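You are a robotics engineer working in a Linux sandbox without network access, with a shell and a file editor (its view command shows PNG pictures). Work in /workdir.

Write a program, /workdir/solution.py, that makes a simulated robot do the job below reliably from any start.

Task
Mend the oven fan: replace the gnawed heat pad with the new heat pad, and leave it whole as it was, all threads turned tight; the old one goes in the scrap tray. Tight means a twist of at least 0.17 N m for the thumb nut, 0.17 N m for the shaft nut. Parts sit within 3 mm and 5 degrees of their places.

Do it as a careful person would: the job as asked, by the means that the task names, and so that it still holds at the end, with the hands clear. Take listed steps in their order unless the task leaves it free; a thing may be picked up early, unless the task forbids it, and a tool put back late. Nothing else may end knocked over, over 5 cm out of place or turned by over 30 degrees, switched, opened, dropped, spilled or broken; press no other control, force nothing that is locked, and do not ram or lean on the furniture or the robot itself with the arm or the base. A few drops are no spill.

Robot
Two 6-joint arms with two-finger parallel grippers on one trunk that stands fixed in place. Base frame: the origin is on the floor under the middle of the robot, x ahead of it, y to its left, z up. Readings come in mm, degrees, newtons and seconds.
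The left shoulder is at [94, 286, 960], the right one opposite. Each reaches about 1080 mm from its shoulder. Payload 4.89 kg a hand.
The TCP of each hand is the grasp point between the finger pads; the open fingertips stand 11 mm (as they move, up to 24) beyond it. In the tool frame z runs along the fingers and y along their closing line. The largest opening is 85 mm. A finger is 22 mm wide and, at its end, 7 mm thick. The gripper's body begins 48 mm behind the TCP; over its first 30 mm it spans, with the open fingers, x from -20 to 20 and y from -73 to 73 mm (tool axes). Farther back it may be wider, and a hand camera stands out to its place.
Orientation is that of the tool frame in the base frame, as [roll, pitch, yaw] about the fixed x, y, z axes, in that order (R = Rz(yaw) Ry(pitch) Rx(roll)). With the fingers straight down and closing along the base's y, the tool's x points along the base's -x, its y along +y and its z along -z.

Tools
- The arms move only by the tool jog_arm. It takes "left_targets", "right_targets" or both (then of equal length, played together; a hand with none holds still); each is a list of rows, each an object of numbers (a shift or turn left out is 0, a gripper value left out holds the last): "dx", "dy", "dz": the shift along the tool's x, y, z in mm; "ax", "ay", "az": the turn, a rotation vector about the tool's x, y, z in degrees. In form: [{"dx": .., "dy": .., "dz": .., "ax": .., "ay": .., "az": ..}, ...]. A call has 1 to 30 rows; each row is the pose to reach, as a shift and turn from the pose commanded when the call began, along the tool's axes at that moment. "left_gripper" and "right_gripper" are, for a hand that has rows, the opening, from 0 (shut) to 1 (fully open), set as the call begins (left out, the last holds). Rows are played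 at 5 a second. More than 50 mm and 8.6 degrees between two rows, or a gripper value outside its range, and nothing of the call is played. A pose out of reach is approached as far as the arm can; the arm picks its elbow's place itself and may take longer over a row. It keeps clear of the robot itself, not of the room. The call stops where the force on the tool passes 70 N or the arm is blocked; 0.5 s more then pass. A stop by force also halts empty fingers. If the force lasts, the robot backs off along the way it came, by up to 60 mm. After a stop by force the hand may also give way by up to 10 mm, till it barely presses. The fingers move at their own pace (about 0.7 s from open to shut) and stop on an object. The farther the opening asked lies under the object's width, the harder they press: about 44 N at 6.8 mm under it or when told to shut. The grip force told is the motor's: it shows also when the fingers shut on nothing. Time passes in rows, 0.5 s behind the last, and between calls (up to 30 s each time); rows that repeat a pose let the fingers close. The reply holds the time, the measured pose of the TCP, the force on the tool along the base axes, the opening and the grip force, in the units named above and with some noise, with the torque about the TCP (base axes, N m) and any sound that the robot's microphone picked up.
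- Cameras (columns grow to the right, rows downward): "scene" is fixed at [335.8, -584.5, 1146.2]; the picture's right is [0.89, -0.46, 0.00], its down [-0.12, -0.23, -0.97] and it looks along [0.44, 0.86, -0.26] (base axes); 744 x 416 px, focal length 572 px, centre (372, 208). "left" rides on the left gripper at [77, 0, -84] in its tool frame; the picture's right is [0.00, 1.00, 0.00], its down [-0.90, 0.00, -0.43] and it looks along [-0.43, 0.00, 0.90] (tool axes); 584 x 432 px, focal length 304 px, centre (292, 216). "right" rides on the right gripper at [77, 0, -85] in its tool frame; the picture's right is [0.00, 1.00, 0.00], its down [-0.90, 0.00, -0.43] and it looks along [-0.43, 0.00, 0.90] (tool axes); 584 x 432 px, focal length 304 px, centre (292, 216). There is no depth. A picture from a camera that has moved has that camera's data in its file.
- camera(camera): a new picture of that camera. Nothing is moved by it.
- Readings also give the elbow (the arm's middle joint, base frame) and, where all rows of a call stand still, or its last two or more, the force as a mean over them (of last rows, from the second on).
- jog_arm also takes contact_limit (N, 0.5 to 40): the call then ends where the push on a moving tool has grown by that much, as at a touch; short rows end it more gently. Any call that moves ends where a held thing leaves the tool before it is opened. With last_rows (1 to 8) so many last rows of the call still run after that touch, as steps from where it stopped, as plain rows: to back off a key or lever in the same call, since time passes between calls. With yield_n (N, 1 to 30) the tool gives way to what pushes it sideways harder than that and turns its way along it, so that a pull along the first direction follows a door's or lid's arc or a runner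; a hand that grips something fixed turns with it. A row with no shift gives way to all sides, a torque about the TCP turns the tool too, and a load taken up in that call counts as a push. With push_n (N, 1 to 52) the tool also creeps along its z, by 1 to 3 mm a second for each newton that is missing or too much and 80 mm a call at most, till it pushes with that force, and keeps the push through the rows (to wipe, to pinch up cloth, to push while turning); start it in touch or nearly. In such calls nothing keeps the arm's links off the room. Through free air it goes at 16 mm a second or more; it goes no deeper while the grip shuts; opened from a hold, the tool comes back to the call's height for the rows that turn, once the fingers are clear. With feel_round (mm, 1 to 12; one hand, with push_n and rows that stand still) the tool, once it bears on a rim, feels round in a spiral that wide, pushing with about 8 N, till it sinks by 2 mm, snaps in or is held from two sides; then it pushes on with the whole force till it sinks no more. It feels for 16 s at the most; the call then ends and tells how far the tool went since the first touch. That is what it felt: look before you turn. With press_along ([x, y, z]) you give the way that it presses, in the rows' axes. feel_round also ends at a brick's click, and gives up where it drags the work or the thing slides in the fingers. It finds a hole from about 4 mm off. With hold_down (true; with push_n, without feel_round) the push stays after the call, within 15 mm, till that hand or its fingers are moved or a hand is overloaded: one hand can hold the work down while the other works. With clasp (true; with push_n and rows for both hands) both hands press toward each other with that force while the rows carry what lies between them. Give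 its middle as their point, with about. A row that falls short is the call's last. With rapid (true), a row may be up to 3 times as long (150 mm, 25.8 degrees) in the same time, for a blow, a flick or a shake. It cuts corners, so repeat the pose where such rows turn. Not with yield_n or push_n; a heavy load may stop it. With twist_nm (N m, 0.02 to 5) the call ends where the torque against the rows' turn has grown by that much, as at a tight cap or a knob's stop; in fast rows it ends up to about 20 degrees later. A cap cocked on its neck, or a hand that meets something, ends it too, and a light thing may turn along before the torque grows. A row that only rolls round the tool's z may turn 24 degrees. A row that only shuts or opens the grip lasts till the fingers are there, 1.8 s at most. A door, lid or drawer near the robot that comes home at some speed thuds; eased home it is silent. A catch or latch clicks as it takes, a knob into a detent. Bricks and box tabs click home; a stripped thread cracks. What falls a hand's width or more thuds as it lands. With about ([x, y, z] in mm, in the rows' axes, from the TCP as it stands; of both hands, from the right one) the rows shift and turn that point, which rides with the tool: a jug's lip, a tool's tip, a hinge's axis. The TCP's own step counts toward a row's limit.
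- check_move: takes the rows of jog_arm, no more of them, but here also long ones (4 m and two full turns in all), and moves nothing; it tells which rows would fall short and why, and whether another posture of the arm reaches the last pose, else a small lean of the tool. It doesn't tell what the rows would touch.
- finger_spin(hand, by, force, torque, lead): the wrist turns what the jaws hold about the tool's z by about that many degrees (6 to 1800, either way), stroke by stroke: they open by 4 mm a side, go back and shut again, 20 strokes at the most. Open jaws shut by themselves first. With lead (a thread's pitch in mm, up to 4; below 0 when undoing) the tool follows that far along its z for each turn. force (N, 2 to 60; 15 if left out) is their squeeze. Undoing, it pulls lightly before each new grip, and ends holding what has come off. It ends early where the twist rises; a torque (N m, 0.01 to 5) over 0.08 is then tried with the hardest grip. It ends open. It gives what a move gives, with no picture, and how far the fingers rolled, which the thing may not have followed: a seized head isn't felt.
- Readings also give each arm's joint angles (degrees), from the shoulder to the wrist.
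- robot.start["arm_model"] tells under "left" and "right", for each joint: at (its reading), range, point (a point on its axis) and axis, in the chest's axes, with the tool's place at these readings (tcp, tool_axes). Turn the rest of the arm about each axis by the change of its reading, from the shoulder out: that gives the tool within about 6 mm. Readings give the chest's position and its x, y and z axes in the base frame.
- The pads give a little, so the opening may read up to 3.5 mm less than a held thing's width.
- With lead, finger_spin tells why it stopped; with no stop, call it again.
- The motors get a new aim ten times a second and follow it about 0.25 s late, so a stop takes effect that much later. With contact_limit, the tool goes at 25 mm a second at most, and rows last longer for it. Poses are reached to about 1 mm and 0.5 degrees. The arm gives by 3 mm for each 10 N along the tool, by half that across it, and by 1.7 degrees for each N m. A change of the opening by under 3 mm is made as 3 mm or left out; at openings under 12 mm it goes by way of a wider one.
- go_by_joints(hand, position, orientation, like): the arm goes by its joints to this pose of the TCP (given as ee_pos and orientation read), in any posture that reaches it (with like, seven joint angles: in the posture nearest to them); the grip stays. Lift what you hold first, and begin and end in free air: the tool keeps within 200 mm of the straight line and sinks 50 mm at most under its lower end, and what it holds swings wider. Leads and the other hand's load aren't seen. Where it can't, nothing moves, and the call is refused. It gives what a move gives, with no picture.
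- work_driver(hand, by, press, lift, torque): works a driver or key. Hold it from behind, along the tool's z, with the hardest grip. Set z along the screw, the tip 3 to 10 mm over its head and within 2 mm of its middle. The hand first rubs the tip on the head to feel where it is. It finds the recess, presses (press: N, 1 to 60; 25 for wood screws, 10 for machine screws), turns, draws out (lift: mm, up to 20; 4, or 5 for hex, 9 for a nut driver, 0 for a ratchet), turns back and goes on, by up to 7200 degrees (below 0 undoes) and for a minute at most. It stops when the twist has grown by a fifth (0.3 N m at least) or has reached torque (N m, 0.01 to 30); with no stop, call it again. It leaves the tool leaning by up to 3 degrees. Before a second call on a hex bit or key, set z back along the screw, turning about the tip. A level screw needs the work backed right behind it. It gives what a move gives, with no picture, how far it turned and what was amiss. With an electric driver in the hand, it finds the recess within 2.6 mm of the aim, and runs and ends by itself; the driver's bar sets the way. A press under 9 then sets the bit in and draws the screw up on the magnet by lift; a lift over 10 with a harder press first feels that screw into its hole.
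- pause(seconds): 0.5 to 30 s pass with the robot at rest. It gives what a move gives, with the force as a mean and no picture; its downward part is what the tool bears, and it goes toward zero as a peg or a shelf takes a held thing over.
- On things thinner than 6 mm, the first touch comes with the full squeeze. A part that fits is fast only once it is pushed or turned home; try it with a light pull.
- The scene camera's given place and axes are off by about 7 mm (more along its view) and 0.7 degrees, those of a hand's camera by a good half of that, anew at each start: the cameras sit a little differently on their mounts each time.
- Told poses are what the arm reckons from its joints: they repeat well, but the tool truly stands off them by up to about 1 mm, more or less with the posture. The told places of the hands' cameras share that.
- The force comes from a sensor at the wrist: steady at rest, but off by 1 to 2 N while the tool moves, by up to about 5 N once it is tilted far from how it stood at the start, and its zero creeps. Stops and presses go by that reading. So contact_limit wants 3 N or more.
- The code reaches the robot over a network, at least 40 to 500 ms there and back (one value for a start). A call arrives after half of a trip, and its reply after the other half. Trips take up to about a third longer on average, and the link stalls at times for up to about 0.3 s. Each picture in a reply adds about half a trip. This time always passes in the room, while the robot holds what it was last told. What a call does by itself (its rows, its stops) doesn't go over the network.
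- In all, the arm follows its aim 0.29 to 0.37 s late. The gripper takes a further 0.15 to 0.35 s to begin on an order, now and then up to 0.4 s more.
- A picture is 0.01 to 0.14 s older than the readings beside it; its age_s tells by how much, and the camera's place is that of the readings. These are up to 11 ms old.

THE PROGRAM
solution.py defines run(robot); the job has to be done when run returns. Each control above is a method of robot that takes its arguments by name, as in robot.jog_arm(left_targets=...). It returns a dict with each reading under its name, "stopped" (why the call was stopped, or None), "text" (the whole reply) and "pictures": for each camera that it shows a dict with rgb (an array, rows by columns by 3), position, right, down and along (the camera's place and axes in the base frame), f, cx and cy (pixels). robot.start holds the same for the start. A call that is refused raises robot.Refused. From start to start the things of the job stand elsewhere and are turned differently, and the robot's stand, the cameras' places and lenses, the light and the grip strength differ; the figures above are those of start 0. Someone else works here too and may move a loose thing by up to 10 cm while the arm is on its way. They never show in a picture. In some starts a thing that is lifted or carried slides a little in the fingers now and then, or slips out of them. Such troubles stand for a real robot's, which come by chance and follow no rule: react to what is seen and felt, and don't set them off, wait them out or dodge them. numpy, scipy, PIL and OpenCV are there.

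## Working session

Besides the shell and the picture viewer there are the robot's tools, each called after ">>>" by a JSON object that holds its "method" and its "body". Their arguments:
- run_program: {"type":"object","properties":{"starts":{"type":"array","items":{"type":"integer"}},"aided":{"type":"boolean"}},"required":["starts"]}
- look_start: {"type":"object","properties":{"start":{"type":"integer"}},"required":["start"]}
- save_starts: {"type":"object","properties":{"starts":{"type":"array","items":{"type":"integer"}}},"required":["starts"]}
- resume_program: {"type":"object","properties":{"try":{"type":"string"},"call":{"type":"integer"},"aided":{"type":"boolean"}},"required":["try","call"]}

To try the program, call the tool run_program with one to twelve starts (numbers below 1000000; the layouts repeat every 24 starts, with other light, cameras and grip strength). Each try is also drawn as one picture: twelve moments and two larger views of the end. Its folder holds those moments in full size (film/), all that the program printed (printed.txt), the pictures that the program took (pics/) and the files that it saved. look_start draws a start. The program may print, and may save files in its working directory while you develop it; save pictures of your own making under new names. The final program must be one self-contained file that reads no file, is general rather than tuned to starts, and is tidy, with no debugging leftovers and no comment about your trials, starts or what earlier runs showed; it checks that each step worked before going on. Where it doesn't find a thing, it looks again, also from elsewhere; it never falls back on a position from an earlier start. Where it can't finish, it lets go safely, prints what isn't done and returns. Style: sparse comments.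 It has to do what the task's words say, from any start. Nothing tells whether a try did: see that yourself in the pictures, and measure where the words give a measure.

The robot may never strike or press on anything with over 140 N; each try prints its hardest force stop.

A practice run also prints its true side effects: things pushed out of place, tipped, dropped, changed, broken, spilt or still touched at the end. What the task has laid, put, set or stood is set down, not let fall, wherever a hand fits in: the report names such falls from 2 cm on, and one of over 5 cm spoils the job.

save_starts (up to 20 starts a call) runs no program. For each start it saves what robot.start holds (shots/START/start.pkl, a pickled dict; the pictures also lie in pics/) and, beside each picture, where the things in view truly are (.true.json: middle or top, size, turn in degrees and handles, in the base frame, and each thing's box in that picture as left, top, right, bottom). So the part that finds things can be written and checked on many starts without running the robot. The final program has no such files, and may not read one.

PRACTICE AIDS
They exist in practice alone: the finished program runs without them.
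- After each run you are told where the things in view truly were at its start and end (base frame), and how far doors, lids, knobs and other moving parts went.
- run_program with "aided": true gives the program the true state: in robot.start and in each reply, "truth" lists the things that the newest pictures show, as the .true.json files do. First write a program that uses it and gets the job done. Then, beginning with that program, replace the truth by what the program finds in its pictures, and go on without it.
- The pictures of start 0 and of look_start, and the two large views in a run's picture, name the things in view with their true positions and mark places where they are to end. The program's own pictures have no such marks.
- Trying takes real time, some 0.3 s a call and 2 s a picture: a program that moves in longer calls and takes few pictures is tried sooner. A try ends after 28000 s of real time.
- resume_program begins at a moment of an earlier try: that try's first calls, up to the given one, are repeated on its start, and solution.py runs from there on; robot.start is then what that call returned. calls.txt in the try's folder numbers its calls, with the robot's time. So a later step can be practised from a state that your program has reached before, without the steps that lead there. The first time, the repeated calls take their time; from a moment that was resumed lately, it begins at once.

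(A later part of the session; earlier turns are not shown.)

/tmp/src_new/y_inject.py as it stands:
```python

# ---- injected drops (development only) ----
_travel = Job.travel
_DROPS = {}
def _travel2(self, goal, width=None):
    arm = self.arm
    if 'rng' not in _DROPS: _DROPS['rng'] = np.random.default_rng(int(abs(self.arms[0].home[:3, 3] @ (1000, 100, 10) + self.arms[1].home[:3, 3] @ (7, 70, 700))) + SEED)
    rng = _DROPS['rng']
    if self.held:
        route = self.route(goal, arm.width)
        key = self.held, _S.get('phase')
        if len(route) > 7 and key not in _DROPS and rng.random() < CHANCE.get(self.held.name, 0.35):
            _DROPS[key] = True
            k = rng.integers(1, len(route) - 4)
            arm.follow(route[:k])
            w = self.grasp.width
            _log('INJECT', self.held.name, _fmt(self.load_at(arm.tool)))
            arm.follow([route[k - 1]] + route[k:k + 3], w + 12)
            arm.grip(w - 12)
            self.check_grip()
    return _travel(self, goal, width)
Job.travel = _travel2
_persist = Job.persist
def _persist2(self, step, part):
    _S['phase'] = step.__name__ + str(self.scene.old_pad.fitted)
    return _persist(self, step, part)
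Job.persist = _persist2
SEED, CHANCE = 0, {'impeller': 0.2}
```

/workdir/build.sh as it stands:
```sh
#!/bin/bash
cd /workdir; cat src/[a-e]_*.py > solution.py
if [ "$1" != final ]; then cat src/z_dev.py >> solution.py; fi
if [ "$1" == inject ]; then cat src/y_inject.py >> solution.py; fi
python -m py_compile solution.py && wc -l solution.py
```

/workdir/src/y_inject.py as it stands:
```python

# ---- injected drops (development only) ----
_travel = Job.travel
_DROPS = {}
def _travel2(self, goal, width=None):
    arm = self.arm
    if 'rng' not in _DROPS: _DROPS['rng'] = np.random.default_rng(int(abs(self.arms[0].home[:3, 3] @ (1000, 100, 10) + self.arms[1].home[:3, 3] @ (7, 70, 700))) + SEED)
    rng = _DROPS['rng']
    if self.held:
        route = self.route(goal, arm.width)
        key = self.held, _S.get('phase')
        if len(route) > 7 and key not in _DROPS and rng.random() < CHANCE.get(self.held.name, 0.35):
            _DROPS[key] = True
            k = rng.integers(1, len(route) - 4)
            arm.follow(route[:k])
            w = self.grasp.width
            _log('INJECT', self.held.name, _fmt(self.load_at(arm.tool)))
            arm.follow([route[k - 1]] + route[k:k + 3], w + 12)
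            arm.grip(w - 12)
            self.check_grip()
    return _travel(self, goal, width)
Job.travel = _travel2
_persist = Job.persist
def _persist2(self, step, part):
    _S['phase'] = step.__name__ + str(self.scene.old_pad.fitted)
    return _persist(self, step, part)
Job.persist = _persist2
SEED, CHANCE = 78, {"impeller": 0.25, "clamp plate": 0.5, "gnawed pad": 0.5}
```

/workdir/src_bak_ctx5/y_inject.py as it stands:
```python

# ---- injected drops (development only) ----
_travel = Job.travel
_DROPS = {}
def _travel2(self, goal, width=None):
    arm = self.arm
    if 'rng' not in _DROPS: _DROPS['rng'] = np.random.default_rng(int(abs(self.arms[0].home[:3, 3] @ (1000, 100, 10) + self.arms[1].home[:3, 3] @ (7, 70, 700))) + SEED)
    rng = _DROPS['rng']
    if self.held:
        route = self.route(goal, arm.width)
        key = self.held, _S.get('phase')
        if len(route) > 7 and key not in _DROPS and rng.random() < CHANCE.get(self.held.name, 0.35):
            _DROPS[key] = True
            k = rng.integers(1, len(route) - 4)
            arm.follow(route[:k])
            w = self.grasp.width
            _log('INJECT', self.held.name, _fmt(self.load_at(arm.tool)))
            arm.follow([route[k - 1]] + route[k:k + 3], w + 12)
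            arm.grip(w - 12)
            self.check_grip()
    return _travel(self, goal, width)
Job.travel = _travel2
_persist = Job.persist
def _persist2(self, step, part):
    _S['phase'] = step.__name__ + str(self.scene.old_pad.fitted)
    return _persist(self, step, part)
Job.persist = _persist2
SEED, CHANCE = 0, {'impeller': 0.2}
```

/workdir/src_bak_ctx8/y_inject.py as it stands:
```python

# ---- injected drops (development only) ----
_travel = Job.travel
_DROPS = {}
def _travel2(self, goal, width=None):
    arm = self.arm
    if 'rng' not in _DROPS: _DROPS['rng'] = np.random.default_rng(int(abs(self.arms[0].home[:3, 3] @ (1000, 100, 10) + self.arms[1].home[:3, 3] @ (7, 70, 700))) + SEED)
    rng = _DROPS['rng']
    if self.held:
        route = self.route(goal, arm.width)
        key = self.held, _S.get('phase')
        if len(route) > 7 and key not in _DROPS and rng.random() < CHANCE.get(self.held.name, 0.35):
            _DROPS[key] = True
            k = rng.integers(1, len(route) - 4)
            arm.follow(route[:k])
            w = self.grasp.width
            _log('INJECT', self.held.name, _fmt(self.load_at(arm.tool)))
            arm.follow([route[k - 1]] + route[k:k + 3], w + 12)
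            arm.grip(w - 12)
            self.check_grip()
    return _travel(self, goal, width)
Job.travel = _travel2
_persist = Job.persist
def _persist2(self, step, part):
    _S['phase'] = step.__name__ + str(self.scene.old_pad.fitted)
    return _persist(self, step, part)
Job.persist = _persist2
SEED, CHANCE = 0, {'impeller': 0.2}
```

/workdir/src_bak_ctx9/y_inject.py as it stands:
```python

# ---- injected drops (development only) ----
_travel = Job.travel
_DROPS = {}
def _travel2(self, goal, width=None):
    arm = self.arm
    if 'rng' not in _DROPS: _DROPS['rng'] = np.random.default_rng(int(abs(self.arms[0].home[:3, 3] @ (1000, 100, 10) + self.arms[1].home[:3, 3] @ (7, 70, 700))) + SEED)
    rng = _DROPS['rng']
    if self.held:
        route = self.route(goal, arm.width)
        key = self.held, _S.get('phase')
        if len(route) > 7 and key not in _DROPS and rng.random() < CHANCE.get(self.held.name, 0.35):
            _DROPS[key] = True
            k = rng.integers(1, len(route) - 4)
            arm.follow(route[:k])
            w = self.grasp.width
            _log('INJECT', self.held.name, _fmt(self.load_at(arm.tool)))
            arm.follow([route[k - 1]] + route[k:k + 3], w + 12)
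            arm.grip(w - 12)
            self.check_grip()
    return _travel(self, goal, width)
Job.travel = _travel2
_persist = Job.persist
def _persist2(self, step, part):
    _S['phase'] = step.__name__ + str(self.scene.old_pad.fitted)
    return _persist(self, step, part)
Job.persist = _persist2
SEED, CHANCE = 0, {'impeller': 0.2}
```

```bash
cd /workdir && sed -i 's/^SEED, CHANCE = .*/SEED, CHANCE = 79, {"impeller": 0.3, "clamp plate": 0.4, "gnawed pad": 0.5, "thumb nut": 0.45}/' src/y_inject.py && ./build.sh inject
```

```text
1962 solution.py
```

>>> {"method": "run_program", "body": {"starts": [24,27,28,31,33,34,35,39,42,43,45,47], "aided": true}}

```text
start 24: the program ran to its end; ended at 1611 s after 638 calls; force stops 0; side effects: none; picture: runs/067_start24/film.png
truly, at the start (base frame, mm): new heat pad middle [715.0, 146.0, 746.0], turned 67.0 degrees; clamp plate middle [818.0, 247.0, 831.0], turned -90.0 degrees; fan impeller middle [818.0, 247.0, 859.0], turned -90.0 degrees; thumb nut middle [818.0, 195.0, 833.0], turned -90.0 degrees; shaft nut middle [818.0, 247.0, 877.0], turned -90.0 degrees; gnawed heat pad middle [818.0, 247.0, 816.0], turned -90.0 degrees; scrap tray top [827.0, -40.0, 744.0], turned -90.0 degrees; scrap tray middle [827.0, -40.0, 752.0], turned -90.0 degrees
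truly, at the end (base frame, mm): new heat pad middle [818.0, 247.0, 816.0], turned 90.0 degrees; clamp plate middle [817.0, 246.0, 831.0], turned -90.0 degrees; fan impeller middle [819.0, 247.0, 859.0], turned -90.0 degrees; thumb nut middle [818.0, 299.0, 833.0], turned -153.0 degrees; thumb nut middle [818.0, 195.0, 833.0], turned -162.0 degrees; shaft nut middle [818.0, 247.0, 877.0], turned 122.0 degrees; gnawed heat pad middle [825.0, -41.0, 750.0], turned -91.0 degrees; scrap tray top [827.0, -41.0, 744.0], turned -90.0 degrees
Trying again: the impeller slipped out of the fingers.
Trying again: the thumb nut slipped out of the fingers.
Trying again: the thumb nut slipped out of the fingers.
Trying again: the gnawed pad slipped out of the fingers.
Trying again: the new pad slipped out of the fingers.
The thumb nut is tight at 0.28 N m.
Trying again: the thumb nut slipped out of the fingers.
The thumb nut is tight at 0.28 N m.
The shaft nut is tight at 0.32 N m.
The heat pad is replaced and the fan is whole again.

start 27: the program ran to its end; ended at 1352 s after 524 calls; force stops 0; side effects: none; picture: runs/067_start27/film.png
truly, at the start (base frame, mm): new heat pad middle [769.0, -121.0, 746.0], turned 39.0 degrees; clamp plate middle [894.0, -121.0, 831.0], turned -135.0 degrees; fan impeller middle [894.0, -121.0, 859.0], turned -135.0 degrees; thumb nut middle [858.0, -158.0, 833.0], turned -135.0 degrees; shaft nut middle [894.0, -121.0, 877.0], turned -135.0 degrees; gnawed heat pad middle [894.0, -121.0, 816.0], turned -135.0 degrees; scrap tray top [827.0, -271.0, 744.0], turned -163.0 degrees
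truly, at the end (base frame, mm): new heat pad middle [761.0, -114.0, 746.0], turned 42.0 degrees; clamp plate middle [610.0, -241.0, 748.0], turned -135.0 degrees; fan impeller middle [894.0, -496.0, 749.0], turned -165.0 degrees; thumb nut middle [872.0, -10.0, 747.0], turned 44.0 degrees; thumb nut middle [678.0, -308.0, 747.0], turned 62.0 degrees; shaft nut middle [866.0, -391.0, 749.0], turned 76.0 degrees; gnawed heat pad middle [782.0, -175.0, 764.0], turned -130.0 degrees; scrap tray top [828.0, -272.0, 744.0], turned -163.0 degrees; scrap tray middle [828.0, -272.0, 752.0], turned -163.0 degrees
Trying again: the thumb nut slipped out of the fingers.
Trying again: the gnawed pad slipped out of the fingers.
Stopped: the gnawed pad is not to be seen. Not done: put the gnawed pad in the tray; fit the new pad; fit the clamp plate; fit the thumb nut; fit the thumb nut; fit the impeller; fit the shaft nut.

start 28: the program ran to its end; ended at 1541 s after 620 calls; force stops 0; side effects: none; picture: runs/067_start28/film.png
truly, at the start (base frame, mm): new heat pad middle [682.0, 175.0, 746.0], turned 84.0 degrees; clamp plate middle [818.0, 347.0, 831.0], turned -90.0 degrees; fan impeller middle [818.0, 347.0, 859.0], turned -90.0 degrees; thumb nut middle [818.0, 399.0, 833.0], turned -90.0 degrees; thumb nut middle [818.0, 295.0, 833.0], turned -90.0 degrees; shaft nut middle [818.0, 347.0, 877.0], turned -90.0 degrees; gnawed heat pad middle [818.0, 347.0, 816.0], turned -90.0 degrees; scrap tray top [855.0, 86.0, 744.0], turned -117.0 degrees
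truly, at the end (base frame, mm): new heat pad middle [818.0, 347.0, 816.0], turned 90.0 degrees; clamp plate middle [819.0, 347.0, 831.0], turned -90.0 degrees; fan impeller middle [818.0, 347.0, 859.0], turned -90.0 degrees; thumb nut middle [818.0, 295.0, 833.0], turned 148.0 degrees; shaft nut middle [818.0, 347.0, 877.0], turned 115.0 degrees; gnawed heat pad middle [852.0, 84.0, 750.0], turned -117.0 degrees; scrap tray top [855.0, 85.0, 744.0], turned -117.0 degrees; scrap tray middle [855.0, 85.0, 752.0], turned -117.0 degrees
Trying again: the impeller slipped out of the fingers.
Trying again: the clamp plate slipped out of the fingers.
Trying again: the gnawed pad slipped out of the fingers.
Trying again: the new pad slipped out of the fingers.
Trying again: the thumb nut slipped out of the fingers.
The thumb nut is tight at 0.30 N m.
The thumb nut is tight at 0.35 N m.
Trying again: the impeller slipped out of the fingers.
The shaft nut is tight at 0.29 N m.
The heat pad is replaced and the fan is whole again.

start 31: the program ran to its end; ended at 2296 s after 904 calls; force stops 1, the hardest at 100 N; side effects: none; picture: runs/067_start31/film.png
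truly, at the start (base frame, mm): new heat pad middle [768.0, 264.0, 746.0], turned -77.0 degrees; clamp plate middle [868.0, 347.0, 831.0], turned -90.0 degrees; fan impeller middle [868.0, 347.0, 859.0], turned -90.0 degrees; thumb nut middle [868.0, 399.0, 833.0], turned -90.0 degrees; thumb nut middle [868.0, 295.0, 833.0], turned -90.0 degrees; shaft nut middle [868.0, 347.0, 877.0], turned -90.0 degrees; gnawed heat pad middle [868.0, 347.0, 816.0], turned -90.0 degrees; scrap tray top [955.0, 92.0, 744.0], turned -96.0 degrees
truly, at the end (base frame, mm): 
Trying again: the thumb nut slipped out of the fingers.
Trying again: the thumb nut slipped out of the fingers.
Trying again: the clamp plate slipped out of the fingers.
Trying again: the gnawed pad slipped out of the fingers.
Trying again: the new pad slipped out of the fingers.
Trying again: the thumb nut slipped out of the fingers.
The thumb nut is tight at 0.24 N m.
The thumb nut is tight at 0.32 N m.
Trying again: the impeller slipped out of the fingers.
Trying again: the shaft nut slipped out of the fingers.
The shaft nut is tight at 0.31 N m.
The heat pad is replaced and the fan is whole again.

start 33: the program ran to its end; ended at 2368 s after 923 calls; force stops 0; side effects: none; picture: runs/067_start33/film.png
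truly, at the start (base frame, mm): new heat pad middle [800.0, 72.0, 746.0], turned 68.0 degrees; clamp plate middle [918.0, 347.0, 831.0], turned -90.0 degrees; fan impeller middle [918.0, 347.0, 859.0], turned -90.0 degrees; thumb nut middle [918.0, 295.0, 833.0], turned -90.0 degrees; shaft nut middle [918.0, 347.0, 877.0], turned -90.0 degrees; gnawed heat pad middle [918.0, 347.0, 816.0], turned -90.0 degrees; scrap tray top [930.0, 77.0, 744.0], turned -93.0 degrees
truly, at the end (base frame, mm): new heat pad middle [918.0, 348.0, 816.0], turned 90.0 degrees; clamp plate middle [918.0, 348.0, 831.0], turned -90.0 degrees; fan impeller middle [919.0, 347.0, 859.0], turned -90.0 degrees; thumb nut middle [918.0, 295.0, 833.0], turned -112.0 degrees; shaft nut middle [918.0, 347.0, 877.0], turned 126.0 degrees; gnawed heat pad middle [927.0, 84.0, 750.0], turned 87.0 degrees; scrap tray middle [930.0, 77.0, 752.0], turned -93.0 degrees
Trying again: the shaft nut slipped out of the fingers.
Trying again: the thumb nut slipped out of the fingers.
Trying again: the thumb nut slipped out of the fingers.
Trying again: the thumb nut slipped out of the fingers.
Trying again: the clamp plate slipped out of the fingers.
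Trying again: the gnawed pad slipped out of the fingers.
Trying again: the thumb nut slipped out of the fingers.
The thumb nut is tight at 0.30 N m.
Trying again: the thumb nut slipped out of the fingers.
Trying again: the thumb nut slipped out of the fingers.
The thumb nut is tight at 0.28 N m.
Trying again: the impeller slipped out of the fingers.
The shaft nut is tight at 0.28 N m.
The heat pad is replaced and the fan is whole again.

start 34: the program ran to its end; ended at 1406 s after 562 calls; force stops 0; side effects: none; picture: runs/067_start34/film.png
truly, at the start (base frame, mm): new heat pad middle [930.0, 418.0, 746.0], turned -80.0 degrees; clamp plate middle [868.0, 297.0, 831.0], turned -90.0 degrees; fan impeller middle [868.0, 297.0, 859.0], turned -90.0 degrees; thumb nut middle [868.0, 349.0, 833.0], turned -90.0 degrees; thumb nut middle [868.0, 245.0, 833.0], turned -90.0 degrees; shaft nut middle [868.0, 297.0, 877.0], turned -90.0 degrees; gnawed heat pad middle [868.0, 297.0, 816.0], turned -90.0 degrees; scrap tray top [814.0, 84.0, 744.0], turned -152.0 degrees; scrap tray middle [814.0, 84.0, 752.0], turned -152.0 degrees
truly, at the end (base frame, mm): new heat pad middle [868.0, 296.0, 816.0], turned -90.0 degrees; clamp plate middle [868.0, 296.0, 831.0], turned -90.0 degrees; fan impeller middle [868.0, 297.0, 859.0], turned -90.0 degrees; thumb nut middle [868.0, 245.0, 833.0], turned 105.0 degrees; shaft nut middle [868.0, 297.0, 877.0], turned 60.0 degrees; gnawed heat pad middle [812.0, 86.0, 750.0], turned -152.0 degrees; scrap tray top [814.0, 84.0, 744.0], turned -152.0 degrees; scrap tray middle [814.0, 84.0, 752.0], turned -152.0 degrees
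Trying again: the thumb nut slipped out of the fingers.
Trying again: the clamp plate slipped out of the fingers.
Trying again: the thumb nut slipped out of the fingers.
The thumb nut is tight at 0.30 N m.
The thumb nut is tight at 0.28 N m.
The shaft nut is tight at 0.28 N m.
The heat pad is replaced and the fan is whole again.

start 35: the program ran to its end; ended at 1667 s after 713 calls; force stops 0; side effects: none; picture: runs/067_start35/film.png
truly, at the start (base frame, mm): new heat pad middle [708.0, 194.0, 746.0], turned -65.0 degrees; clamp plate middle [818.0, 247.0, 831.0], turned -90.0 degrees; fan impeller middle [818.0, 247.0, 859.0], turned -90.0 degrees; thumb nut middle [818.0, 299.0, 833.0], turned -90.0 degrees; thumb nut middle [818.0, 195.0, 833.0], turned -90.0 degrees; shaft nut middle [818.0, 247.0, 877.0], turned -90.0 degrees; gnawed heat pad middle [818.0, 247.0, 816.0], turned -90.0 degrees; scrap tray top [827.0, -45.0, 744.0], turned -86.0 degrees
truly, at the end (base frame, mm): new heat pad middle [819.0, 247.0, 816.0], turned -90.0 degrees; clamp plate middle [819.0, 246.0, 831.0], turned -90.0 degrees; fan impeller middle [818.0, 246.0, 859.0], turned -90.0 degrees; thumb nut middle [818.0, 299.0, 833.0], turned 16.0 degrees; thumb nut middle [818.0, 195.0, 833.0], turned 72.0 degrees; shaft nut middle [818.0, 247.0, 877.0], turned 113.0 degrees; gnawed heat pad middle [824.0, -47.0, 750.0], turned -86.0 degrees; scrap tray top [827.0, -45.0, 744.0], turned -86.0 degrees
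Trying again: the clamp plate slipped out of the fingers.
Trying again: the gnawed pad slipped out of the fingers.
Trying again: the new pad slipped out of the fingers.
Trying again: the clamp plate slipped out of the fingers.
Trying again: the thumb nut slipped out of the fingers.
Trying again: the thumb nut slipped out of the fingers.
The thumb nut is tight at 0.31 N m.
The thumb nut is tight at 0.31 N m.
Trying again: the shaft nut slipped out of the fingers.
The shaft nut is tight at 0.31 N m.
The heat pad is replaced and the fan is whole again.

start 39: the program ran to its end; ended at 1588 s after 676 calls; force stops 0; side effects: none; picture: runs/067_start39/film.png
truly, at the start (base frame, mm): new heat pad middle [726.0, 142.0, 746.0], turned -127.0 degrees; clamp plate middle [818.0, 247.0, 831.0], turned -90.0 degrees; fan impeller middle [818.0, 247.0, 859.0], turned -90.0 degrees; thumb nut middle [818.0, 195.0, 833.0], turned -90.0 degrees; shaft nut middle [818.0, 247.0, 877.0], turned -90.0 degrees; gnawed heat pad middle [818.0, 247.0, 816.0], turned -90.0 degrees; scrap tray top [917.0, -23.0, 744.0], turned -58.0 degrees
truly, at the end (base frame, mm): new heat pad middle [818.0, 247.0, 816.0], turned -90.0 degrees; clamp plate middle [818.0, 247.0, 831.0], turned -90.0 degrees; fan impeller middle [818.0, 247.0, 859.0], turned -90.0 degrees; thumb nut middle [818.0, 195.0, 833.0], turned 131.0 degrees; shaft nut middle [818.0, 247.0, 877.0], turned 39.0 degrees; gnawed heat pad middle [913.0, -18.0, 750.0], turned -59.0 degrees; scrap tray top [917.0, -23.0, 744.0], turned -58.0 degrees
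Trying again: the shaft nut slipped out of the fingers.
Trying again: the impeller slipped out of the fingers.
Trying again: the new pad slipped out of the fingers.
Trying again: the new pad slipped out of the fingers.
The thumb nut is tight at 0.29 N m.
The thumb nut is tight at 0.28 N m.
Trying again: the shaft nut slipped out of the fingers.
Trying again: the shaft nut slipped out of the fingers.
The shaft nut is tight at 0.41 N m.
The heat pad is replaced and the fan is whole again.

start 42: the program ran to its end; ended at 1837 s after 742 calls; force stops 0; side effects: none; picture: runs/067_start42/film.png
truly, at the start (base frame, mm): new heat pad middle [756.0, 77.0, 746.0], turned -109.0 degrees; clamp plate middle [868.0, 247.0, 831.0], turned -90.0 degrees; fan impeller middle [868.0, 247.0, 859.0], turned -90.0 degrees; thumb nut middle [868.0, 299.0, 833.0], turned -90.0 degrees; thumb nut middle [868.0, 195.0, 833.0], turned -90.0 degrees; shaft nut middle [868.0, 247.0, 877.0], turned -90.0 degrees; gnawed heat pad middle [868.0, 247.0, 816.0], turned -90.0 degrees; scrap tray top [931.0, -8.0, 744.0], turned -64.0 degrees
truly, at the end (base frame, mm): new heat pad middle [869.0, 247.0, 816.0], turned -90.0 degrees; clamp plate middle [868.0, 247.0, 831.0], turned -90.0 degrees; fan impeller middle [868.0, 248.0, 859.0], turned -135.0 degrees; thumb nut middle [868.0, 299.0, 833.0], turned 178.0 degrees; thumb nut middle [868.0, 195.0, 833.0], turned 117.0 degrees; shaft nut middle [868.0, 247.0, 877.0], turned -114.0 degrees; gnawed heat pad middle [924.0, 0.0, 750.0], turned -64.0 degrees; scrap tray top [931.0, -8.0, 744.0], turned -64.0 degrees
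Trying again: the shaft nut slipped out of the fingers.
Trying again: the clamp plate slipped out of the fingers.
Trying again: the new pad slipped out of the fingers.
The thumb nut is tight at 0.34 N m.
Trying again: the thumb nut slipped out of the fingers.
The thumb nut is tight at 0.31 N m.
Trying again: the impeller slipped out of the fingers.
Trying again: the impeller slipped out of the fingers.
Trying again: the shaft nut slipped out of the fingers.
The shaft nut is tight at 0.35 N m.
The heat pad is replaced and the fan is whole again.

start 43: the program ran to its end; ended at 827 s after 330 calls; force stops 0; side effects: fan nut on the floor; picture: runs/067_start43/film.png
truly, at the start (base frame, mm): new heat pad middle [796.0, 186.0, 746.0], turned 44.0 degrees; clamp plate middle [918.0, 347.0, 831.0], turned -90.0 degrees; fan impeller middle [918.0, 347.0, 859.0], turned -90.0 degrees; thumb nut middle [918.0, 399.0, 833.0], turned -90.0 degrees; thumb nut middle [918.0, 295.0, 833.0], turned -90.0 degrees; shaft nut middle [918.0, 347.0, 877.0], turned -90.0 degrees; gnawed heat pad middle [918.0, 347.0, 816.0], turned -90.0 degrees; scrap tray top [992.0, 116.0, 744.0], turned -65.0 degrees
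truly, at the end (base frame, mm): new heat pad middle [918.0, 347.0, 816.0], turned 90.0 degrees; clamp plate middle [918.0, 348.0, 831.0], turned -90.0 degrees; fan impeller middle [813.0, 482.0, 749.0], turned -90.0 degrees; thumb nut middle [873.0, 594.0, 747.0], turned 149.0 degrees; thumb nut middle [537.0, 454.0, 7.0], turned 42.0 degrees; shaft nut middle [918.0, 527.0, 749.0], turned 148.0 degrees; gnawed heat pad middle [985.0, 123.0, 750.0], turned -66.0 degrees; scrap tray top [992.0, 116.0, 744.0], turned -65.0 degrees; scrap tray middle [992.0, 116.0, 752.0], turned -65.0 degrees
Trying again: the thumb nut slipped out of the fingers.
Trying again: the clamp plate slipped out of the fingers.
Trying again: the thumb nut slipped out of the fingers.
Stopped: the thumb nut is not to be seen. Not done: fit the thumb nut; fit the thumb nut; fit the impeller; fit the shaft nut.

start 45: the program ran to its end; ended at 701 s after 273 calls; force stops 0; side effects: fan plate is still touched; picture: runs/067_start45/film.png
truly, at the start (base frame, mm): new heat pad middle [723.0, 145.0, 746.0], turned -164.0 degrees; clamp plate middle [818.0, 347.0, 831.0], turned -90.0 degrees; fan impeller middle [818.0, 347.0, 859.0], turned -90.0 degrees; thumb nut middle [818.0, 295.0, 833.0], turned -90.0 degrees; shaft nut middle [818.0, 347.0, 877.0], turned -90.0 degrees; gnawed heat pad middle [818.0, 347.0, 816.0], turned -90.0 degrees; scrap tray top [899.0, 122.0, 744.0], turned -75.0 degrees
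truly, at the end (base frame, mm): new heat pad middle [723.0, 145.0, 746.0], turned -164.0 degrees; clamp plate middle [760.0, 475.0, 851.0], turned -90.0 degrees; fan impeller middle [759.0, 543.0, 749.0], turned -90.0 degrees; thumb nut middle [906.0, 296.0, 747.0], turned 158.0 degrees; gnawed heat pad middle [817.0, 347.0, 816.0], turned -90.0 degrees; scrap tray top [899.0, 122.0, 744.0], turned -75.0 degrees; oven fan leaflet middle [1114.0, 297.0, 873.0], turned -88.0 degrees; scrap tray middle [899.0, 122.0, 752.0], turned -75.0 degrees
Trying again: the clamp plate slipped out of the fingers.
Trying again: the clamp plate slipped out of the fingers.
Stopped: the clamp plate could not be put down. Not done: take off the clamp plate; put the gnawed pad in the tray; fit the new pad; fit the clamp plate; fit the thumb nut; fit the thumb nut; fit the impeller; fit the shaft nut.
The hand could not be cleared: the clamp plate could not be put down.

start 47: the program ran to its end; ended at 1577 s after 648 calls; force stops 0; side effects: none; picture: runs/067_start47/film.png
truly, at the start (base frame, mm): new heat pad middle [763.0, 271.0, 746.0], turned 139.0 degrees; clamp plate middle [868.0, 297.0, 831.0], turned -90.0 degrees; fan impeller middle [868.0, 297.0, 859.0], turned -90.0 degrees; thumb nut middle [868.0, 349.0, 833.0], turned -90.0 degrees; thumb nut middle [868.0, 245.0, 833.0], turned -90.0 degrees; shaft nut middle [868.0, 297.0, 877.0], turned -90.0 degrees; gnawed heat pad middle [868.0, 297.0, 816.0], turned -90.0 degrees; scrap tray top [823.0, 41.0, 744.0], turned -34.0 degrees
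truly, at the end (base frame, mm): new heat pad middle [868.0, 297.0, 816.0], turned 90.0 degrees; clamp plate middle [868.0, 297.0, 831.0], turned -90.0 degrees; fan impeller middle [868.0, 297.0, 859.0], turned -90.0 degrees; thumb nut middle [868.0, 245.0, 833.0], turned 59.0 degrees; shaft nut middle [868.0, 297.0, 877.0], turned 118.0 degrees; gnawed heat pad middle [823.0, 42.0, 750.0], turned 146.0 degrees; scrap tray top [823.0, 41.0, 744.0], turned -34.0 degrees; scrap tray middle [823.0, 41.0, 752.0], turned -34.0 degrees
Trying again: the thumb nut slipped out of the fingers.
Trying again: the new pad slipped out of the fingers.
Trying again: the clamp plate slipped out of the fingers.
Trying again: the clamp plate slipped out of the fingers.
Trying again: the thumb nut slipped out of the fingers.
The thumb nut is tight at 0.31 N m.
Trying again: the thumb nut slipped out of the fingers.
The thumb nut is tight at 0.42 N m.
Trying again: the impeller slipped out of the fingers.
The shaft nut is tight at 0.32 N m.
The heat pad is replaced and the fan is whole again.
```

```bash
cd /workdir && grep -v locate runs/067_start45/log.txt | cut -c1-240 | sed -n '/INJECT/,$p' | head -90
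```

```text
  544.0 #225        INJECT clamp plate <773.7 328.9 893.6 y89.7 t0.0>
  547.4 #227        release
  548.9 #228      set_down RAISED Slipped('the clamp plate slipped out of the fingers')
  548.9 #228    park RAISED Slipped('the clamp plate slipped out of the fingers')
  548.9 #228  remove RAISED Slipped('the clamp plate slipped out of the fingers')
  548.9 #228  search clamp plate
  566.7 #235    identify (view46 view47 view48) clamp plate <727.7 307.9 836.4 y89.7 t0.0> -> True <635.6 314.6 755.0 y-93.6 t180.0> 1.02 alt 0.86/t0 T[637.0, 313.0, 748.0] y-93.0 t180 z[740.0, 756.0]
  589.7 #243    identify (view49 view50 view51 view52) clamp plate <635.6 314.6 755.0 y-93.6 t180.0> -> True <636.2 314.3 755.0 y86.5 t180.0> 0.96 alt 0.81/t0 T[637.0, 313.0, 748.0] y-93.0 t180 z[740.0, 756.0]
  589.7 #243  remove clamp plate
  589.7 #243    pick clamp plate None
  589.7 #243      choose_grasp clamp plate None () -> <-33.0 0.0 -7.5 y-0.0 t45.0> w56/76 
  615.7 #252      take clamp plate <636.0 313.7 755.0 y86.5 t180.0> 56 -> None [-18.2    0.99 -28.11   0.08 135.3   -0.16] w56.0 T[637.0, 313.0, 748.0] y-93.0 t180 z[740.0, 756.0]
  617.8 #253    park clamp plate
  617.8 #253      choose_spot clamp plate () -> <712.0 678.2 803.0 y-3.5 t59.7> 
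  617.8 #253      set_down <712.0 678.2 803.0 y-3.5 t59.7>
  617.8 #253        carry 103 high 36 rows, swing 54 -19
  617.8 #253        carry 103 high 36 rows, swing 54 -19
  626.2 #254           >> the left forearm leant on something, up to 52 N | stopped in row 12 (left hand): the arm was blocked; the commanded pose is now the measured one [749.1, 502.8, 862.2] [1.1, -1.8, -0.6] [0.3, 0.06, -0.19] 56.0
  628.2 #255           >> the left forearm leant on something, up to 69 N [696.1, 435.8, 831.9] [1.3, -0.8, -0.9] [0.17, 0.09, -0.2] 56.0
  628.2 #255      set_down RAISED Blocked('the arm was stopped on its way (stopped in row 12 (left hand): the arm was blocked; the commanded pose is now the measured one)')
  628.2 #255      choose_spot clamp plate (<689.3 678.6 827.6 y-3.4 t104.4>) -> <817.0 663.2 803.0 y-0.1 t59.7> 
  628.2 #255      set_down <817.0 663.2 803.0 y-0.1 t59.7>
  628.2 #255        carry 105 high 32 rows, swing 54 -12
  628.2 #255        carry 105 high 32 rows, swing 54 -12
  635.0 #256           >> the left forearm leant on something, up to 43 N | stopped in row 9 (left hand): the arm was blocked; the commanded pose is now the measured one [774.6, 501.4, 865.9] [0.6, -1.1, -0.4] [0.25, 0.01, -0.12] 56.0
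  636.1 #257           >> the left forearm leant on something, up to 50 N | stopped in row 2 (left hand): the arm was blocked (forearm on something outside); the commanded pose [777.5, 501.8, 867.1] [0.2, -2.0, -0.8] [0.3, -0.02, -0.1] 56.0
  636.1 #257      set_down RAISED Blocked('the arm was stopped on its way (stopped in row 9 (left hand): the arm was blocked; the commanded pose is now the measured one)')
  636.1 #257      choose_spot clamp plate (<689.3 678.6 827.6 y-3.4 t104.4> <794.3 662.3 827.6 y-0.0 t104.4>) -> <772.0 708.2 803.0 y30.8 t59.7> 
  636.1 #257      set_down <772.0 708.2 803.0 y30.8 t59.7>
  636.1 #257        carry 105 high 25 rows, swing 54 0
  636.1 #257        carry 105 high 25 rows, swing 54 0
  642.8 #258           >> the left forearm leant on something, up to 39 N | stopped in row 5 (left hand): the arm was blocked; the commanded pose is now the measured one [781.6, 501.6, 869.9] [1.5, -1.7, 0.2] [0.36, 0.1, -0.22] 56.0
  644.0 #259           >> the left forearm leant on something, up to 16 N [776.8, 502.1, 867.1] [0.7, -1.1, -0.1] [0.29, 0.02, -0.14] 56.0
  644.0 #259      set_down RAISED Blocked('the arm was stopped on its way (stopped in row 5 (left hand): the arm was blocked; the commanded pose is now the measured one)')
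  644.0 #259      choose_spot clamp plate (<689.3 678.6 827.6 y-3.4 t104.4> <794.3 662.3 827.6 y-0.0 t104.4> <753.0 695.8 827.6 y31.0 t104.4>) -> <892.0 648.2 803.0 y0.7 t59.7> 
  644.0 #259      set_down <892.0 648.2 803.0 y0.7 t59.7>
  644.0 #259        carry 105 high 28 rows, swing 54 -9
  644.0 #259        carry 105 high 28 rows, swing 54 -9
  650.8 #260           >> the left forearm leant on something, up to 44 N | stopped in row 4 (left hand): the arm was blocked (forearm on something outside); the commanded pose [781.9, 502.1, 867.7] [0.5, -1.5, 0.3] [0.35, 0.0, -0.11] 56.0
  651.8 #261           >> the left forearm leant on something, up to 8 N [777.1, 501.2, 866.9] [0.2, -1.6, -1.2] [0.22, -0.02, -0.09] 56.0
  651.8 #261      set_down RAISED Blocked('the arm was stopped on its way (stopped in row 4 (left hand): the arm was blocked (forearm on something outside); the commanded pose is now the measured one)')
  651.8 #261      choose_spot clamp plate (<689.3 678.6 827.6 y-3.4 t104.4> <794.3 662.3 827.6 y-0.0 t104.4> <753.0 695.8 827.6 y31.0 t104.4> <869.3 647.0 827.6 y0.9 t104.4>) -> <712.0 693.2 803.0 y61.1 t59.7> 
  651.8 #261      set_down <712.0 693.2 803.0 y61.1 t59.7>
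  651.8 #261        carry 105 high 25 rows, swing 54 13
  651.8 #261        carry 105 high 25 rows, swing 54 13
  658.6 #262           >> the left forearm leant on something, up to 38 N | stopped in row 5 (left hand): the arm was blocked; the commanded pose is now the measured one [766.5, 502.9, 867.2] [0.7, -1.2, -0.5] [0.26, 0.02, -0.13] 56.0
  659.8 #263           >> the left forearm leant on something, up to 29 N | stopped in row 1 (left hand): the arm was blocked (forearm on something outside); the commanded pose [774.1, 502.4, 866.8] [0.6, -1.6, -0.8] [0.25, 0.02, -0.13] 56.
  659.8 #263      set_down RAISED Blocked('the arm was stopped on its way (stopped in row 5 (left hand): the arm was blocked; the commanded pose is now the measured one)')
  659.8 #263    park RAISED Unfinished('the clamp plate could not be put down')
  659.8 #263  remove RAISED Unfinished('the clamp plate could not be put down')
  659.8 #263  withdraw
  659.8 #263    park clamp plate
  659.8 #263      choose_spot clamp plate () -> <757.0 678.2 803.0 y1.0 t59.7> 
  659.8 #263      set_down <757.0 678.2 803.0 y1.0 t59.7>
  659.8 #263        carry 106 high 28 rows, swing 54 -13
  659.8 #263        carry 106 high 28 rows, swing 54 -13
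  666.7 #264           >> the left forearm leant on something, up to 46 N | stopped in row 7 (left hand): the arm was blocked (forearm on something outside); the commanded pose [775.3, 506.5, 870.2] [1.0, -1.5, -0.7] [0.28, 0.06, -0.16] 56.
  668.0 #265           >> the left forearm leant on something, up to 58 N | stopped in row 3 (left hand): the arm was blocked; the commanded pose is now the measured one [775.2, 506.6, 868.9] [0.6, -1.2, -0.5] [0.25, 0.03, -0.11] 56.0
  668.0 #265      set_down RAISED Blocked('the arm was stopped on its way (stopped in row 7 (left hand): the arm was blocked (forearm on something outside); the commanded pose is now the measured one)')
  668.0 #265      choose_spot clamp plate (<734.3 676.9 827.6 y1.1 t104.4>) -> <832.0 663.2 803.0 y0.1 t59.7> 
  668.0 #265      set_down <832.0 663.2 803.0 y0.1 t59.7>
  668.0 #265        carry 106 high 26 rows, swing 52 -11
  668.0 #265        carry 106 high 26 rows, swing 52 -11
  674.6 #266           >> the left forearm leant on something, up to 32 N | stopped in row 4 (left hand): the arm was blocked (forearm on something outside); the commanded pose [779.9, 506.5, 868.2] [0.2, -1.4, -0.5] [0.27, -0.02, -0.06] 56
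  675.6 #267      set_down RAISED Blocked('the arm was stopped on its way (stopped in row 4 (left hand): the arm was blocked (forearm on something outside); the commanded pose is now the measured one)')
  675.6 #267      choose_spot clamp plate (<734.3 676.9 827.6 y1.1 t104.4> <809.3 662.2 827.6 y0.3 t104.4>) -> <712.0 693.2 803.0 y60.1 t59.7> 
  675.6 #267      set_down <712.0 693.2 803.0 y60.1 t59.7>
  675.6 #267        carry 106 high 26 rows, swing 52 12
  675.6 #267        carry 106 high 26 rows, swing 52 12
  682.7 #268           >> the left forearm leant on something, up to 53 N | stopped in row 7 (left hand): the arm was blocked; the commanded pose is now the measured one [756.4, 513.9, 865.2] [1.6, -1.7, -0.6] [0.31, 0.13, -0.21] 56.0
  683.9 #269           >> the left forearm leant on something, up to 63 N | stopped in row 3 (left hand): the arm was blocked; the commanded pose is now the measured one [760.2, 509.4, 867.0] [0.6, -1.6, -0.9] [0.26, 0.02, -0.09] 56.0
  683.9 #269      set_down RAISED Blocked('the arm was stopped on its way (stopped in row 7 (left hand): the arm was blocked; the commanded pose is now the measured one)')
  683.9 #269      choose_spot clamp plate (<734.3 676.9 827.6 y1.1 t104.4> <809.3 662.2 827.6 y0.3 t104.4> <701.5 673.1 827.6 y60.3 t104.4>) -> <892.0 648.2 803.0 y0.3 t59.7> 
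  683.9 #269      set_down <892.0 648.2 803.0 y0.3 t59.7>
  683.9 #269        carry 105 high 30 rows, swing 52 -9
  683.9 #269        carry 105 high 30 rows, swing 52 -9
  690.8 #270           >> the left forearm leant on something, up to 32 N | stopped in row 4 (left hand): the arm was blocked; the commanded pose is now the measured one [764.3, 509.8, 866.9] [0.6, -1.3, -0.1] [0.3, 0.04, -0.11] 56.0
  691.8 #271           >> the left forearm leant on something, up to 6 N [760.0, 508.8, 866.7] [1.2, -1.5, -0.8] [0.25, 0.08, -0.18] 56.0
  691.8 #271      set_down RAISED Blocked('the arm was stopped on its way (stopped in row 4 (left hand): the arm was blocked; the commanded pose is now the measured one)')
  691.8 #271      choose_spot clamp plate (<734.3 676.9 827.6 y1.1 t104.4> <809.3 662.2 827.6 y0.3 t104.4> <701.5 673.1 827.6 y60.3 t104.4> <869.3 647.1 827.6 y0.4 t104.4>) -> <802.0 708.2 803.0 y30.2 t59.7> 
  691.8 #271      set_down <802.0 708.2 803.0 y30.2 t59.7>
  691.8 #271        carry 105 high 27 rows, swing 52 0
  691.8 #271        carry 105 high 27 rows, swing 52 0
  698.9 #272           >> the left forearm leant on something, up to 42 N | stopped in row 5 (left hand): the arm was blocked; the commanded pose is now the measured one [782.7, 507.9, 869.3] [1.0, -1.4, -0.3] [0.31, 0.05, -0.15] 56.0
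  700.5 #273           >> the left forearm leant on something, up to 31 N [759.1, 508.6, 865.3] [1.3, -1.2, -0.8] [0.23, 0.1, -0.19] 56.0
  700.5 #273      set_down RAISED Blocked('the arm was stopped on its way (stopped in row 5 (left hand): the arm was blocked; the commanded pose is now the measured one)')
  700.5 #273    park RAISED Unfinished('the clamp plate could not be put down')
  700.5 #273  withdraw RAISED Unfinished('the clamp plate could not be put down')
  700.5 #273  cpu 132
```

```bash
cd /workdir && grep -v locate runs/067_start27/log.txt | cut -c1-240 | sed -n '/INJECT gnawed/,$p' | head -60; echo; grep -v locate runs/067_start43/log.txt | cut -c1-240 | tail -22; echo; grep -B14 -A8 "passed\|force on the tool pass\|70 N" runs/067_start31/log.txt | cut -c1-240 | head -60
```

```text
 1056.0 #420      INJECT gnawed pad <864.3 -143.8 893.9 y35.7 t0.1>
 1060.0 #422      release
 1061.7 #423    lay_in_tray RAISED Slipped('the gnawed pad slipped out of the fingers')
 1061.7 #423  scrap RAISED Slipped('the gnawed pad slipped out of the fingers')
 1061.7 #423  search gnawed pad
 1077.2 #429    identify (view91 view92 view93) gnawed pad <817.0 -174.7 877.3 y21.1 t0.0> -> True <787.7 -179.5 765.9 y41.8 t54.2> 0.89 T[783.0, -175.0, 770.0] y-133.0 t54 z[740.0, 801.0]
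 1098.4 #437    identify (view94 view95 view96 view97) gnawed pad <787.7 -179.5 765.9 y41.8 t54.2> -> True <787.7 -179.2 766.0 y41.9 t53.8> 0.93 T[783.0, -175.0, 770.0] y-133.0 t54 z[740.0, 801.0]
 1098.4 #437  scrap gnawed pad
 1098.4 #437    pick gnawed pad None
 1098.4 #437      choose_grasp gnawed pad None () -> <0.0 -37.5 6.4 y-160.3 t90.0> w13/33 
 1125.3 #446      take gnawed pad <788.5 -180.0 766.0 y42.4 t53.8> 12.80 -> None [ -0.56  -7.71 -36.63 -89.97   0.07   0.58] w13.2 T[783.0, -175.0, 770.0] y-132.0 t53 z[740.0, 800.0]
 1129.0 #448      release
 1133.5 #452      search gnawed pad
 1151.8 #458        identify (view103 view104 view105) gnawed pad <788.8 -180.5 767.0 y41.6 t0.0> -> True <788.6 -180.2 765.1 y-135.4 t54.6> 0.91 T[784.0, -176.0, 769.0] y-131.0 t54 z[740.0, 798.0]
 1172.8 #466        identify (view106 view107 view108 view109) gnawed pad <788.6 -180.2 765.1 y-135.4 t54.6> -> True <788.5 -180.0 764.9 y-135.1 t54.3> 0.92 alt 0.68/t54 T[784.0, -176.0, 769.0] y-131.0 t54 z[740.0, 798.0]
 1172.8 #466      choose_grasp gnawed pad None (<798.6 -192.5 799.9 y50.6 t143.5>) -> <0.0 37.5 6.4 y-174.4 t90.0> w13/33 
 1195.4 #474      take gnawed pad <790.0 -181.2 764.9 y-135.0 t54.3> 12.80 -> None [ -0.68   8.07 -36.58  89.94   0.36   0.01] w13.2 T[784.0, -176.0, 768.0] y-130.0 t53 z[740.0, 796.0]
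 1199.0 #476      release
 1203.7 #480      search gnawed pad
 1218.7 #486        identify (view115 view116 view117) gnawed pad <790.2 -180.3 765.4 y-135.8 t0.0> -> True <784.0 -177.7 755.6 y-131.1 t20.3> 0.65 T[782.0, -175.0, 764.0] y-130.0 t45 z[740.0, 788.0]
 1239.9 #494        identify (view118 view119 view120 view121) gnawed pad <784.0 -177.7 755.6 y-131.1 t20.3> -> False <784.0 -177.7 755.6 y-131.1 t20.3> 0.05 T[782.0, -175.0, 764.0] y-130.0 t45 z[740.0, 788.0]
 1259.5 #500        identify (view122 view123 view124) gnawed pad <894.8 -122.2 740.0 y10.9 t180.0> -> False <784.0 -177.7 755.6 y-131.1 t20.3> 0.05 T[782.0, -175.0, 764.0] y-130.0 t45 z[740.0, 788.0]
 1285.7 #507        identify (view125 view126 view127) gnawed pad <881.8 -318.3 740.0 y10.9 t180.0> -> False <784.0 -177.7 755.6 y-131.1 t20.3> 0.05 T[782.0, -175.0, 764.0] y-130.0 t45 z[740.0, 788.0]
 1310.5 #514        identify (view128 view129 view130) gnawed pad <809.7 54.8 740.0 y10.9 t180.0> -> False <784.0 -177.7 755.6 y-131.1 t20.3> 0.05 T[782.0, -175.0, 764.0] y-130.0 t45 z[740.0, 788.0]
 1338.0 #521        identify (view131 view132 view133) gnawed pad <908.4 -455.7 740.0 y10.9 t180.0> -> False <784.0 -177.7 755.6 y-131.1 t20.3> 0.05 T[782.0, -175.0, 764.0] y-130.0 t45 z[740.0, 788.0]
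 1338.0 #521      search RAISED Unfinished('the gnawed pad is not to be seen')
 1338.0 #521    pick RAISED Unfinished('the gnawed pad is not to be seen')
 1338.0 #521  scrap RAISED Unfinished('the gnawed pad is not to be seen')
 1338.0 #521  withdraw
 1352.3 #524  cpu 271

  670.0 #280    seat_error clamp plate -> (0.53 0.17 0.39) T[918.0, 348.0, 831.0] y-90.0 t0 z[823.0, 839.0]
  670.0 #280  refit thumb nut-52
  670.0 #280    pick thumb nut-52 <917.9 295.5 824.6 y89.9 t0.0>
  670.0 #280      choose_grasp thumb nut-52 <917.9 295.5 824.6 y89.9 t0.0> () -> <0.0 0.0 27.2 y-60.0 t180.0> w24/39 
  685.9 #288      take thumb nut-52 <901.8 242.0 738.6 y131.5 t0.0> 24 -> None [  0.67   0.14 -27.52  -0.     0.    59.8 ] w24.8 T[902.0, 242.0, 747.0] y161.0 t0 z[740.0, 754.0]
  687.8 #289    slip_over thumb nut-52
  687.8 #289      carry 112 high 15 rows, swing 75 45
  690.1 #290      INJECT thumb nut <901.8 242.6 835.0 y116.2 t0.1>
  691.6 #291         >> heard: thud [901.6, 241.8, 868.4] [-1.1, 0.8, 0.1] [-0.1, -0.17, 0.0] 35.9
  693.2 #292         >> heard: thud, thud, thud, thud [901.6, 241.8, 868.5] [-0.8, 1.0, -0.3] [-0.14, -0.12, -0.01] 11.5
  693.2 #292      release
  694.5 #293    slip_over RAISED Slipped('the thumb nut slipped out of the fingers')
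  694.5 #293  refit RAISED Slipped('the thumb nut slipped out of the fingers')
  694.5 #293  search thumb nut-52
  710.5 #299    identify (view71 view72 view73) thumb nut-52 <902.0 242.2 841.0 y101.3 t0.0> -> False <902.0 242.2 841.0 y101.3 t0.0> 0.05 T[873.0, 594.0, 747.0] y149.0 t0 z[740.0, 754.0] T[537.0, 454.0, 7.0] y42.0 t0 z[0.0, 14.0]
  734.0 #306    identify (view74 view75 view76) thumb nut-52 <918.0 347.5 738.6 y4.1 t180.0> -> False <902.0 242.2 841.0 y101.3 t0.0> 0.05 T[873.0, 594.0, 747.0] y149.0 t0 z[740.0, 754.0] T[537.0, 454.0, 7.0] y42.0 t0 z[0.0, 14.0]
  758.5 #313    identify (view77 view78 view79) thumb nut-52 <881.7 154.4 738.6 y4.1 t180.0> -> False <902.0 242.2 841.0 y101.3 t0.0> 0.05 T[873.0, 594.0, 747.0] y149.0 t0 z[740.0, 754.0] T[537.0, 454.0, 7.0] y42.0 t0 z[0.0, 14.0]
  782.1 #320    identify (view80 view81 view82) thumb nut-52 <854.5 533.4 738.6 y4.1 t180.0> -> False <902.0 242.2 841.0 y101.3 t0.0> -0.05 T[873.0, 594.0, 747.0] y149.0 t0 z[740.0, 754.0] T[537.0, 454.0, 7.0] y42.0 t0 z[0.0, 14.0]
  814.4 #327    identify (view83 view84 view85) thumb nut-52 <891.8 14.8 738.6 y4.1 t178.5> -> False <902.0 242.2 841.0 y101.3 t0.0> -0.05 T[537.0, 454.0, 7.0] y42.0 t0 z[0.0, 14.0]
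  814.4 #327  search RAISED Unfinished('the thumb nut is not to be seen')
  814.4 #327  withdraw
  827.0 #330  cpu 146

  403.1 #160      locate view35 thumb nut+52 -> True <884.5 376.8 828.2 y145.0 t23.1> 1.00 T[882.0, 377.0, 835.0] y130.0 t25 z[822.0, 848.0] T[868.0, 295.0, 833.0] y-90.0 t0 z[826.0, 840.0]
  404.8 #162      take thumb nut+52 <884.9 376.8 828.2 y145.0 t23.1> 24 -> None [   3.36    0.26  -31.2    19.32   -5.29 -148.67] w23.1 T[882.0, 377.0, 835.0] y135.0 t23 z[822.0, 848.0] T[868.0, 295.0, 833.0] y-90.0 t0 z[826.0, 840.0]
  406.5 #163    park thumb nut+52
  406.5 #163      choose_spot thumb nut+52 () -> <942.9 444.1 740.1 y-65.0 t0.0> 
  406.5 #163      set_down <942.9 444.1 740.1 y-65.0 t0.0>
  406.5 #163        carry 147 high 31 rows, swing -70 70
  406.5 #163        carry 147 high 31 rows, swing -70 70
  415.9 #166        check_hold -> False [   3.36    0.26  -31.2    19.32   -5.29 -148.67] <942.9 444.3 778.4 y-65.1 t0.2> T[943.0, 445.0, 786.0] y-73.0 t1 z[778.0, 793.0] T[868.0, 295.0, 833.0] y-90.0 t0 z[826.0, 840.0]
  420.1 #168        release
  423.0 #170        search thumb nut+52
  440.8 #177          identify (view38 view39 view40) thumb nut+52 <942.8 444.5 740.1 y-65.1 t0.0> -> True <942.9 445.6 740.1 y-65.1 t0.0> 1.18 alt 0.83/t40 T[943.0, 445.0, 747.0] y-73.0 t0 z[740.0, 754.0] T[868.0, 295.0, 833.0] y-90.0 t0 z
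  463.7 #185          identify (view41 view42 view43 view44) thumb nut+52 <942.9 445.6 740.1 y-65.1 t0.0> -> True <943.0 445.8 740.1 y-65.1 t0.0> 1.06 alt 0.68/t38 T[943.0, 445.0, 747.0] y-73.0 t0 z[740.0, 754.0] T[868.0, 295.0, 833.0] y-90
  463.7 #185  remove thumb nut-52
  463.7 #185    unscrew thumb nut-52
  478.7 #186         >> stopped in row 9 (left hand): the force on the tool passed its limit at 100 N (the readings are from after the stop); the commanded pose is now the me [887.3, 326.7, 904.2] [-0.1, -0.9, -0.4] [0.05, 0.03, -0.02] 34.3
  480.7 #187    unscrew RAISED Blocked('the arm was stopped on its way (stopped in row 9 (left hand): the force on the tool passed its limit at 100 N (the readings are from after the stop); the commanded pose is now the measured one)')
  480.7 #187  remove RAISED Blocked('the arm was stopped on its way (stopped in row 9 (left hand): the force on the tool passed its limit at 100 N (the readings are from after the stop); the commanded pose is now the measured one)')
  480.7 #187  remove thumb nut-52
  480.7 #187    unscrew thumb nut-52
  548.7 #213      lifts_freely -> False 
  561.9 #219      lifts_freely -> False 
  575.7 #225      lifts_freely -> True 
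  575.7 #226      take thumb nut-52 <868.4 295.3 840.6 y150.5 t0.0> 24 -> None [ -0.    -0.65 -27.53  -0.2    0.     0.  ] w24.7 T[943.0, 445.0, 747.0] y-73.0 t0 z[740.0, 754.0] T[868.0, 295.0, 848.0] y142.0 t0 z[841.0, 855.0]
  575.7 #226    park thumb nut-52
  575.7 #226      choose_spot thumb nut-52 () -> <958.0 295.1 740.1 y150.5 t0.0> 
```

```bash
cd /workdir && grep " #18[0-9] " runs/067_start31/moves.txt | cut -c1-330; grep " #25[2-5] " runs/067_start45/moves.txt | cut -c1-330; grep -c "passed its limit" runs/0[3-6]*/log.txt | grep -v ":0"
```

```text
  455.8 #180 jog_arm n=14 [-52.39  52.98  -6.21  -4.98  -0.18  89.98] {'left_gripper': 1.0} [909.0, 396.0, 870.2] [-179.8, 0.1, -124.5] [0.9, -0.6, -0.2] [0.09, 0.12, 0.01] 85.3 
  459.7 #182 jog_arm n=14 [-60.05  60.05   0.    -0.02   0.07  90.04] {'left_gripper': 1.0} [893.4, 479.8, 870.0] [-179.9, 0.2, 145.3] [0.4, -0.7, -0.6] [0.1, 0.06, -0.01] 85.3 
  463.7 #184 jog_arm n=14 [-55.44  54.98   0.18  -3.3    0.23  89.95] {'left_gripper': 1.0} [970.4, 492.9, 869.2] [178.2, -2.2, 55.6] [0.8, -0.8, 0.1] [0.1, 0.12, 0.01] 85.3 
  478.7 #186 jog_arm n=9 [-220.77   28.55  -17.12    1.44   -2.6    24.79] {'left_gripper': 0.4} [887.3, 326.7, 904.2] [-178.9, -4.9, 30.0] [-0.1, -0.9, -0.4] [0.05, 0.03, -0.02] 34.3 stopped in row 9 (left hand): the force on the tool passed its limit at 100 N (the readings are from after the stop); the commanded pose is now th
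  480.7 #187 jog_arm n=6 [ 151.69 -101.78   49.6    -1.42   -2.45  -25.45] {} [966.4, 500.3, 867.1] [177.9, -1.0, 57.0] [0.4, 0.2, -0.4] [-0.04, 0.05, 0.0] 36.4 
  483.7 #188 jog_arm n=10 [-225.48   29.77  -14.99    1.83   -1.47   26.34] {'left_gripper': 0.4} [868.0, 295.4, 878.0] [-179.8, 0.0, 30.8] [0.4, -0.1, -0.4] [0.01, 0.06, 0.01] 33.5 
  486.3 #189 jog_arm n=9 [-0.06  0.1  25.63 -0.06  0.    0.05] {'contact_limit': 5} [868.2, 294.9, 852.7] [-179.8, 0.0, 30.8] [0.4, 0.0, 0.0] [0.0, 0.06, 0.01] 33.5 
  617.8 #253 jog_arm n=5 [  0.   0. -20.  -0.   0.   0.] {'contact_limit': 15} [639.4, 360.6, 776.9] [179.8, -44.6, -93.4] [1.3, -2.1, -0.3] [0.35, 0.07, -0.21] 56.0 
  626.2 #254 jog_arm n=30 [-139.66  -46.13 -264.3    39.18  -58.23   81.13] {} [749.1, 502.8, 862.2] [172.2, -44.4, -83.1] [1.1, -1.8, -0.6] [0.3, 0.06, -0.19] 56.0 the left forearm leant on something, up to 52 N | stopped in row 12 (left hand): the arm was blocked; the commanded pose is now the measured one
  628.2 #255 jog_arm n=6 [22.29 50.89 71.07  0.38 -0.08  2.88] {} [696.1, 435.8, 831.9] [175.2, -44.8, -86.8] [1.3, -0.8, -0.9] [0.17, 0.09, -0.2] 56.0 the left forearm leant on something, up to 69 N
runs/032_start33/log.txt:2
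runs/032_start36/log.txt:2
runs/032_start38/log.txt:1
runs/049_start480010/log.txt:1
runs/067_start31/log.txt:3
```

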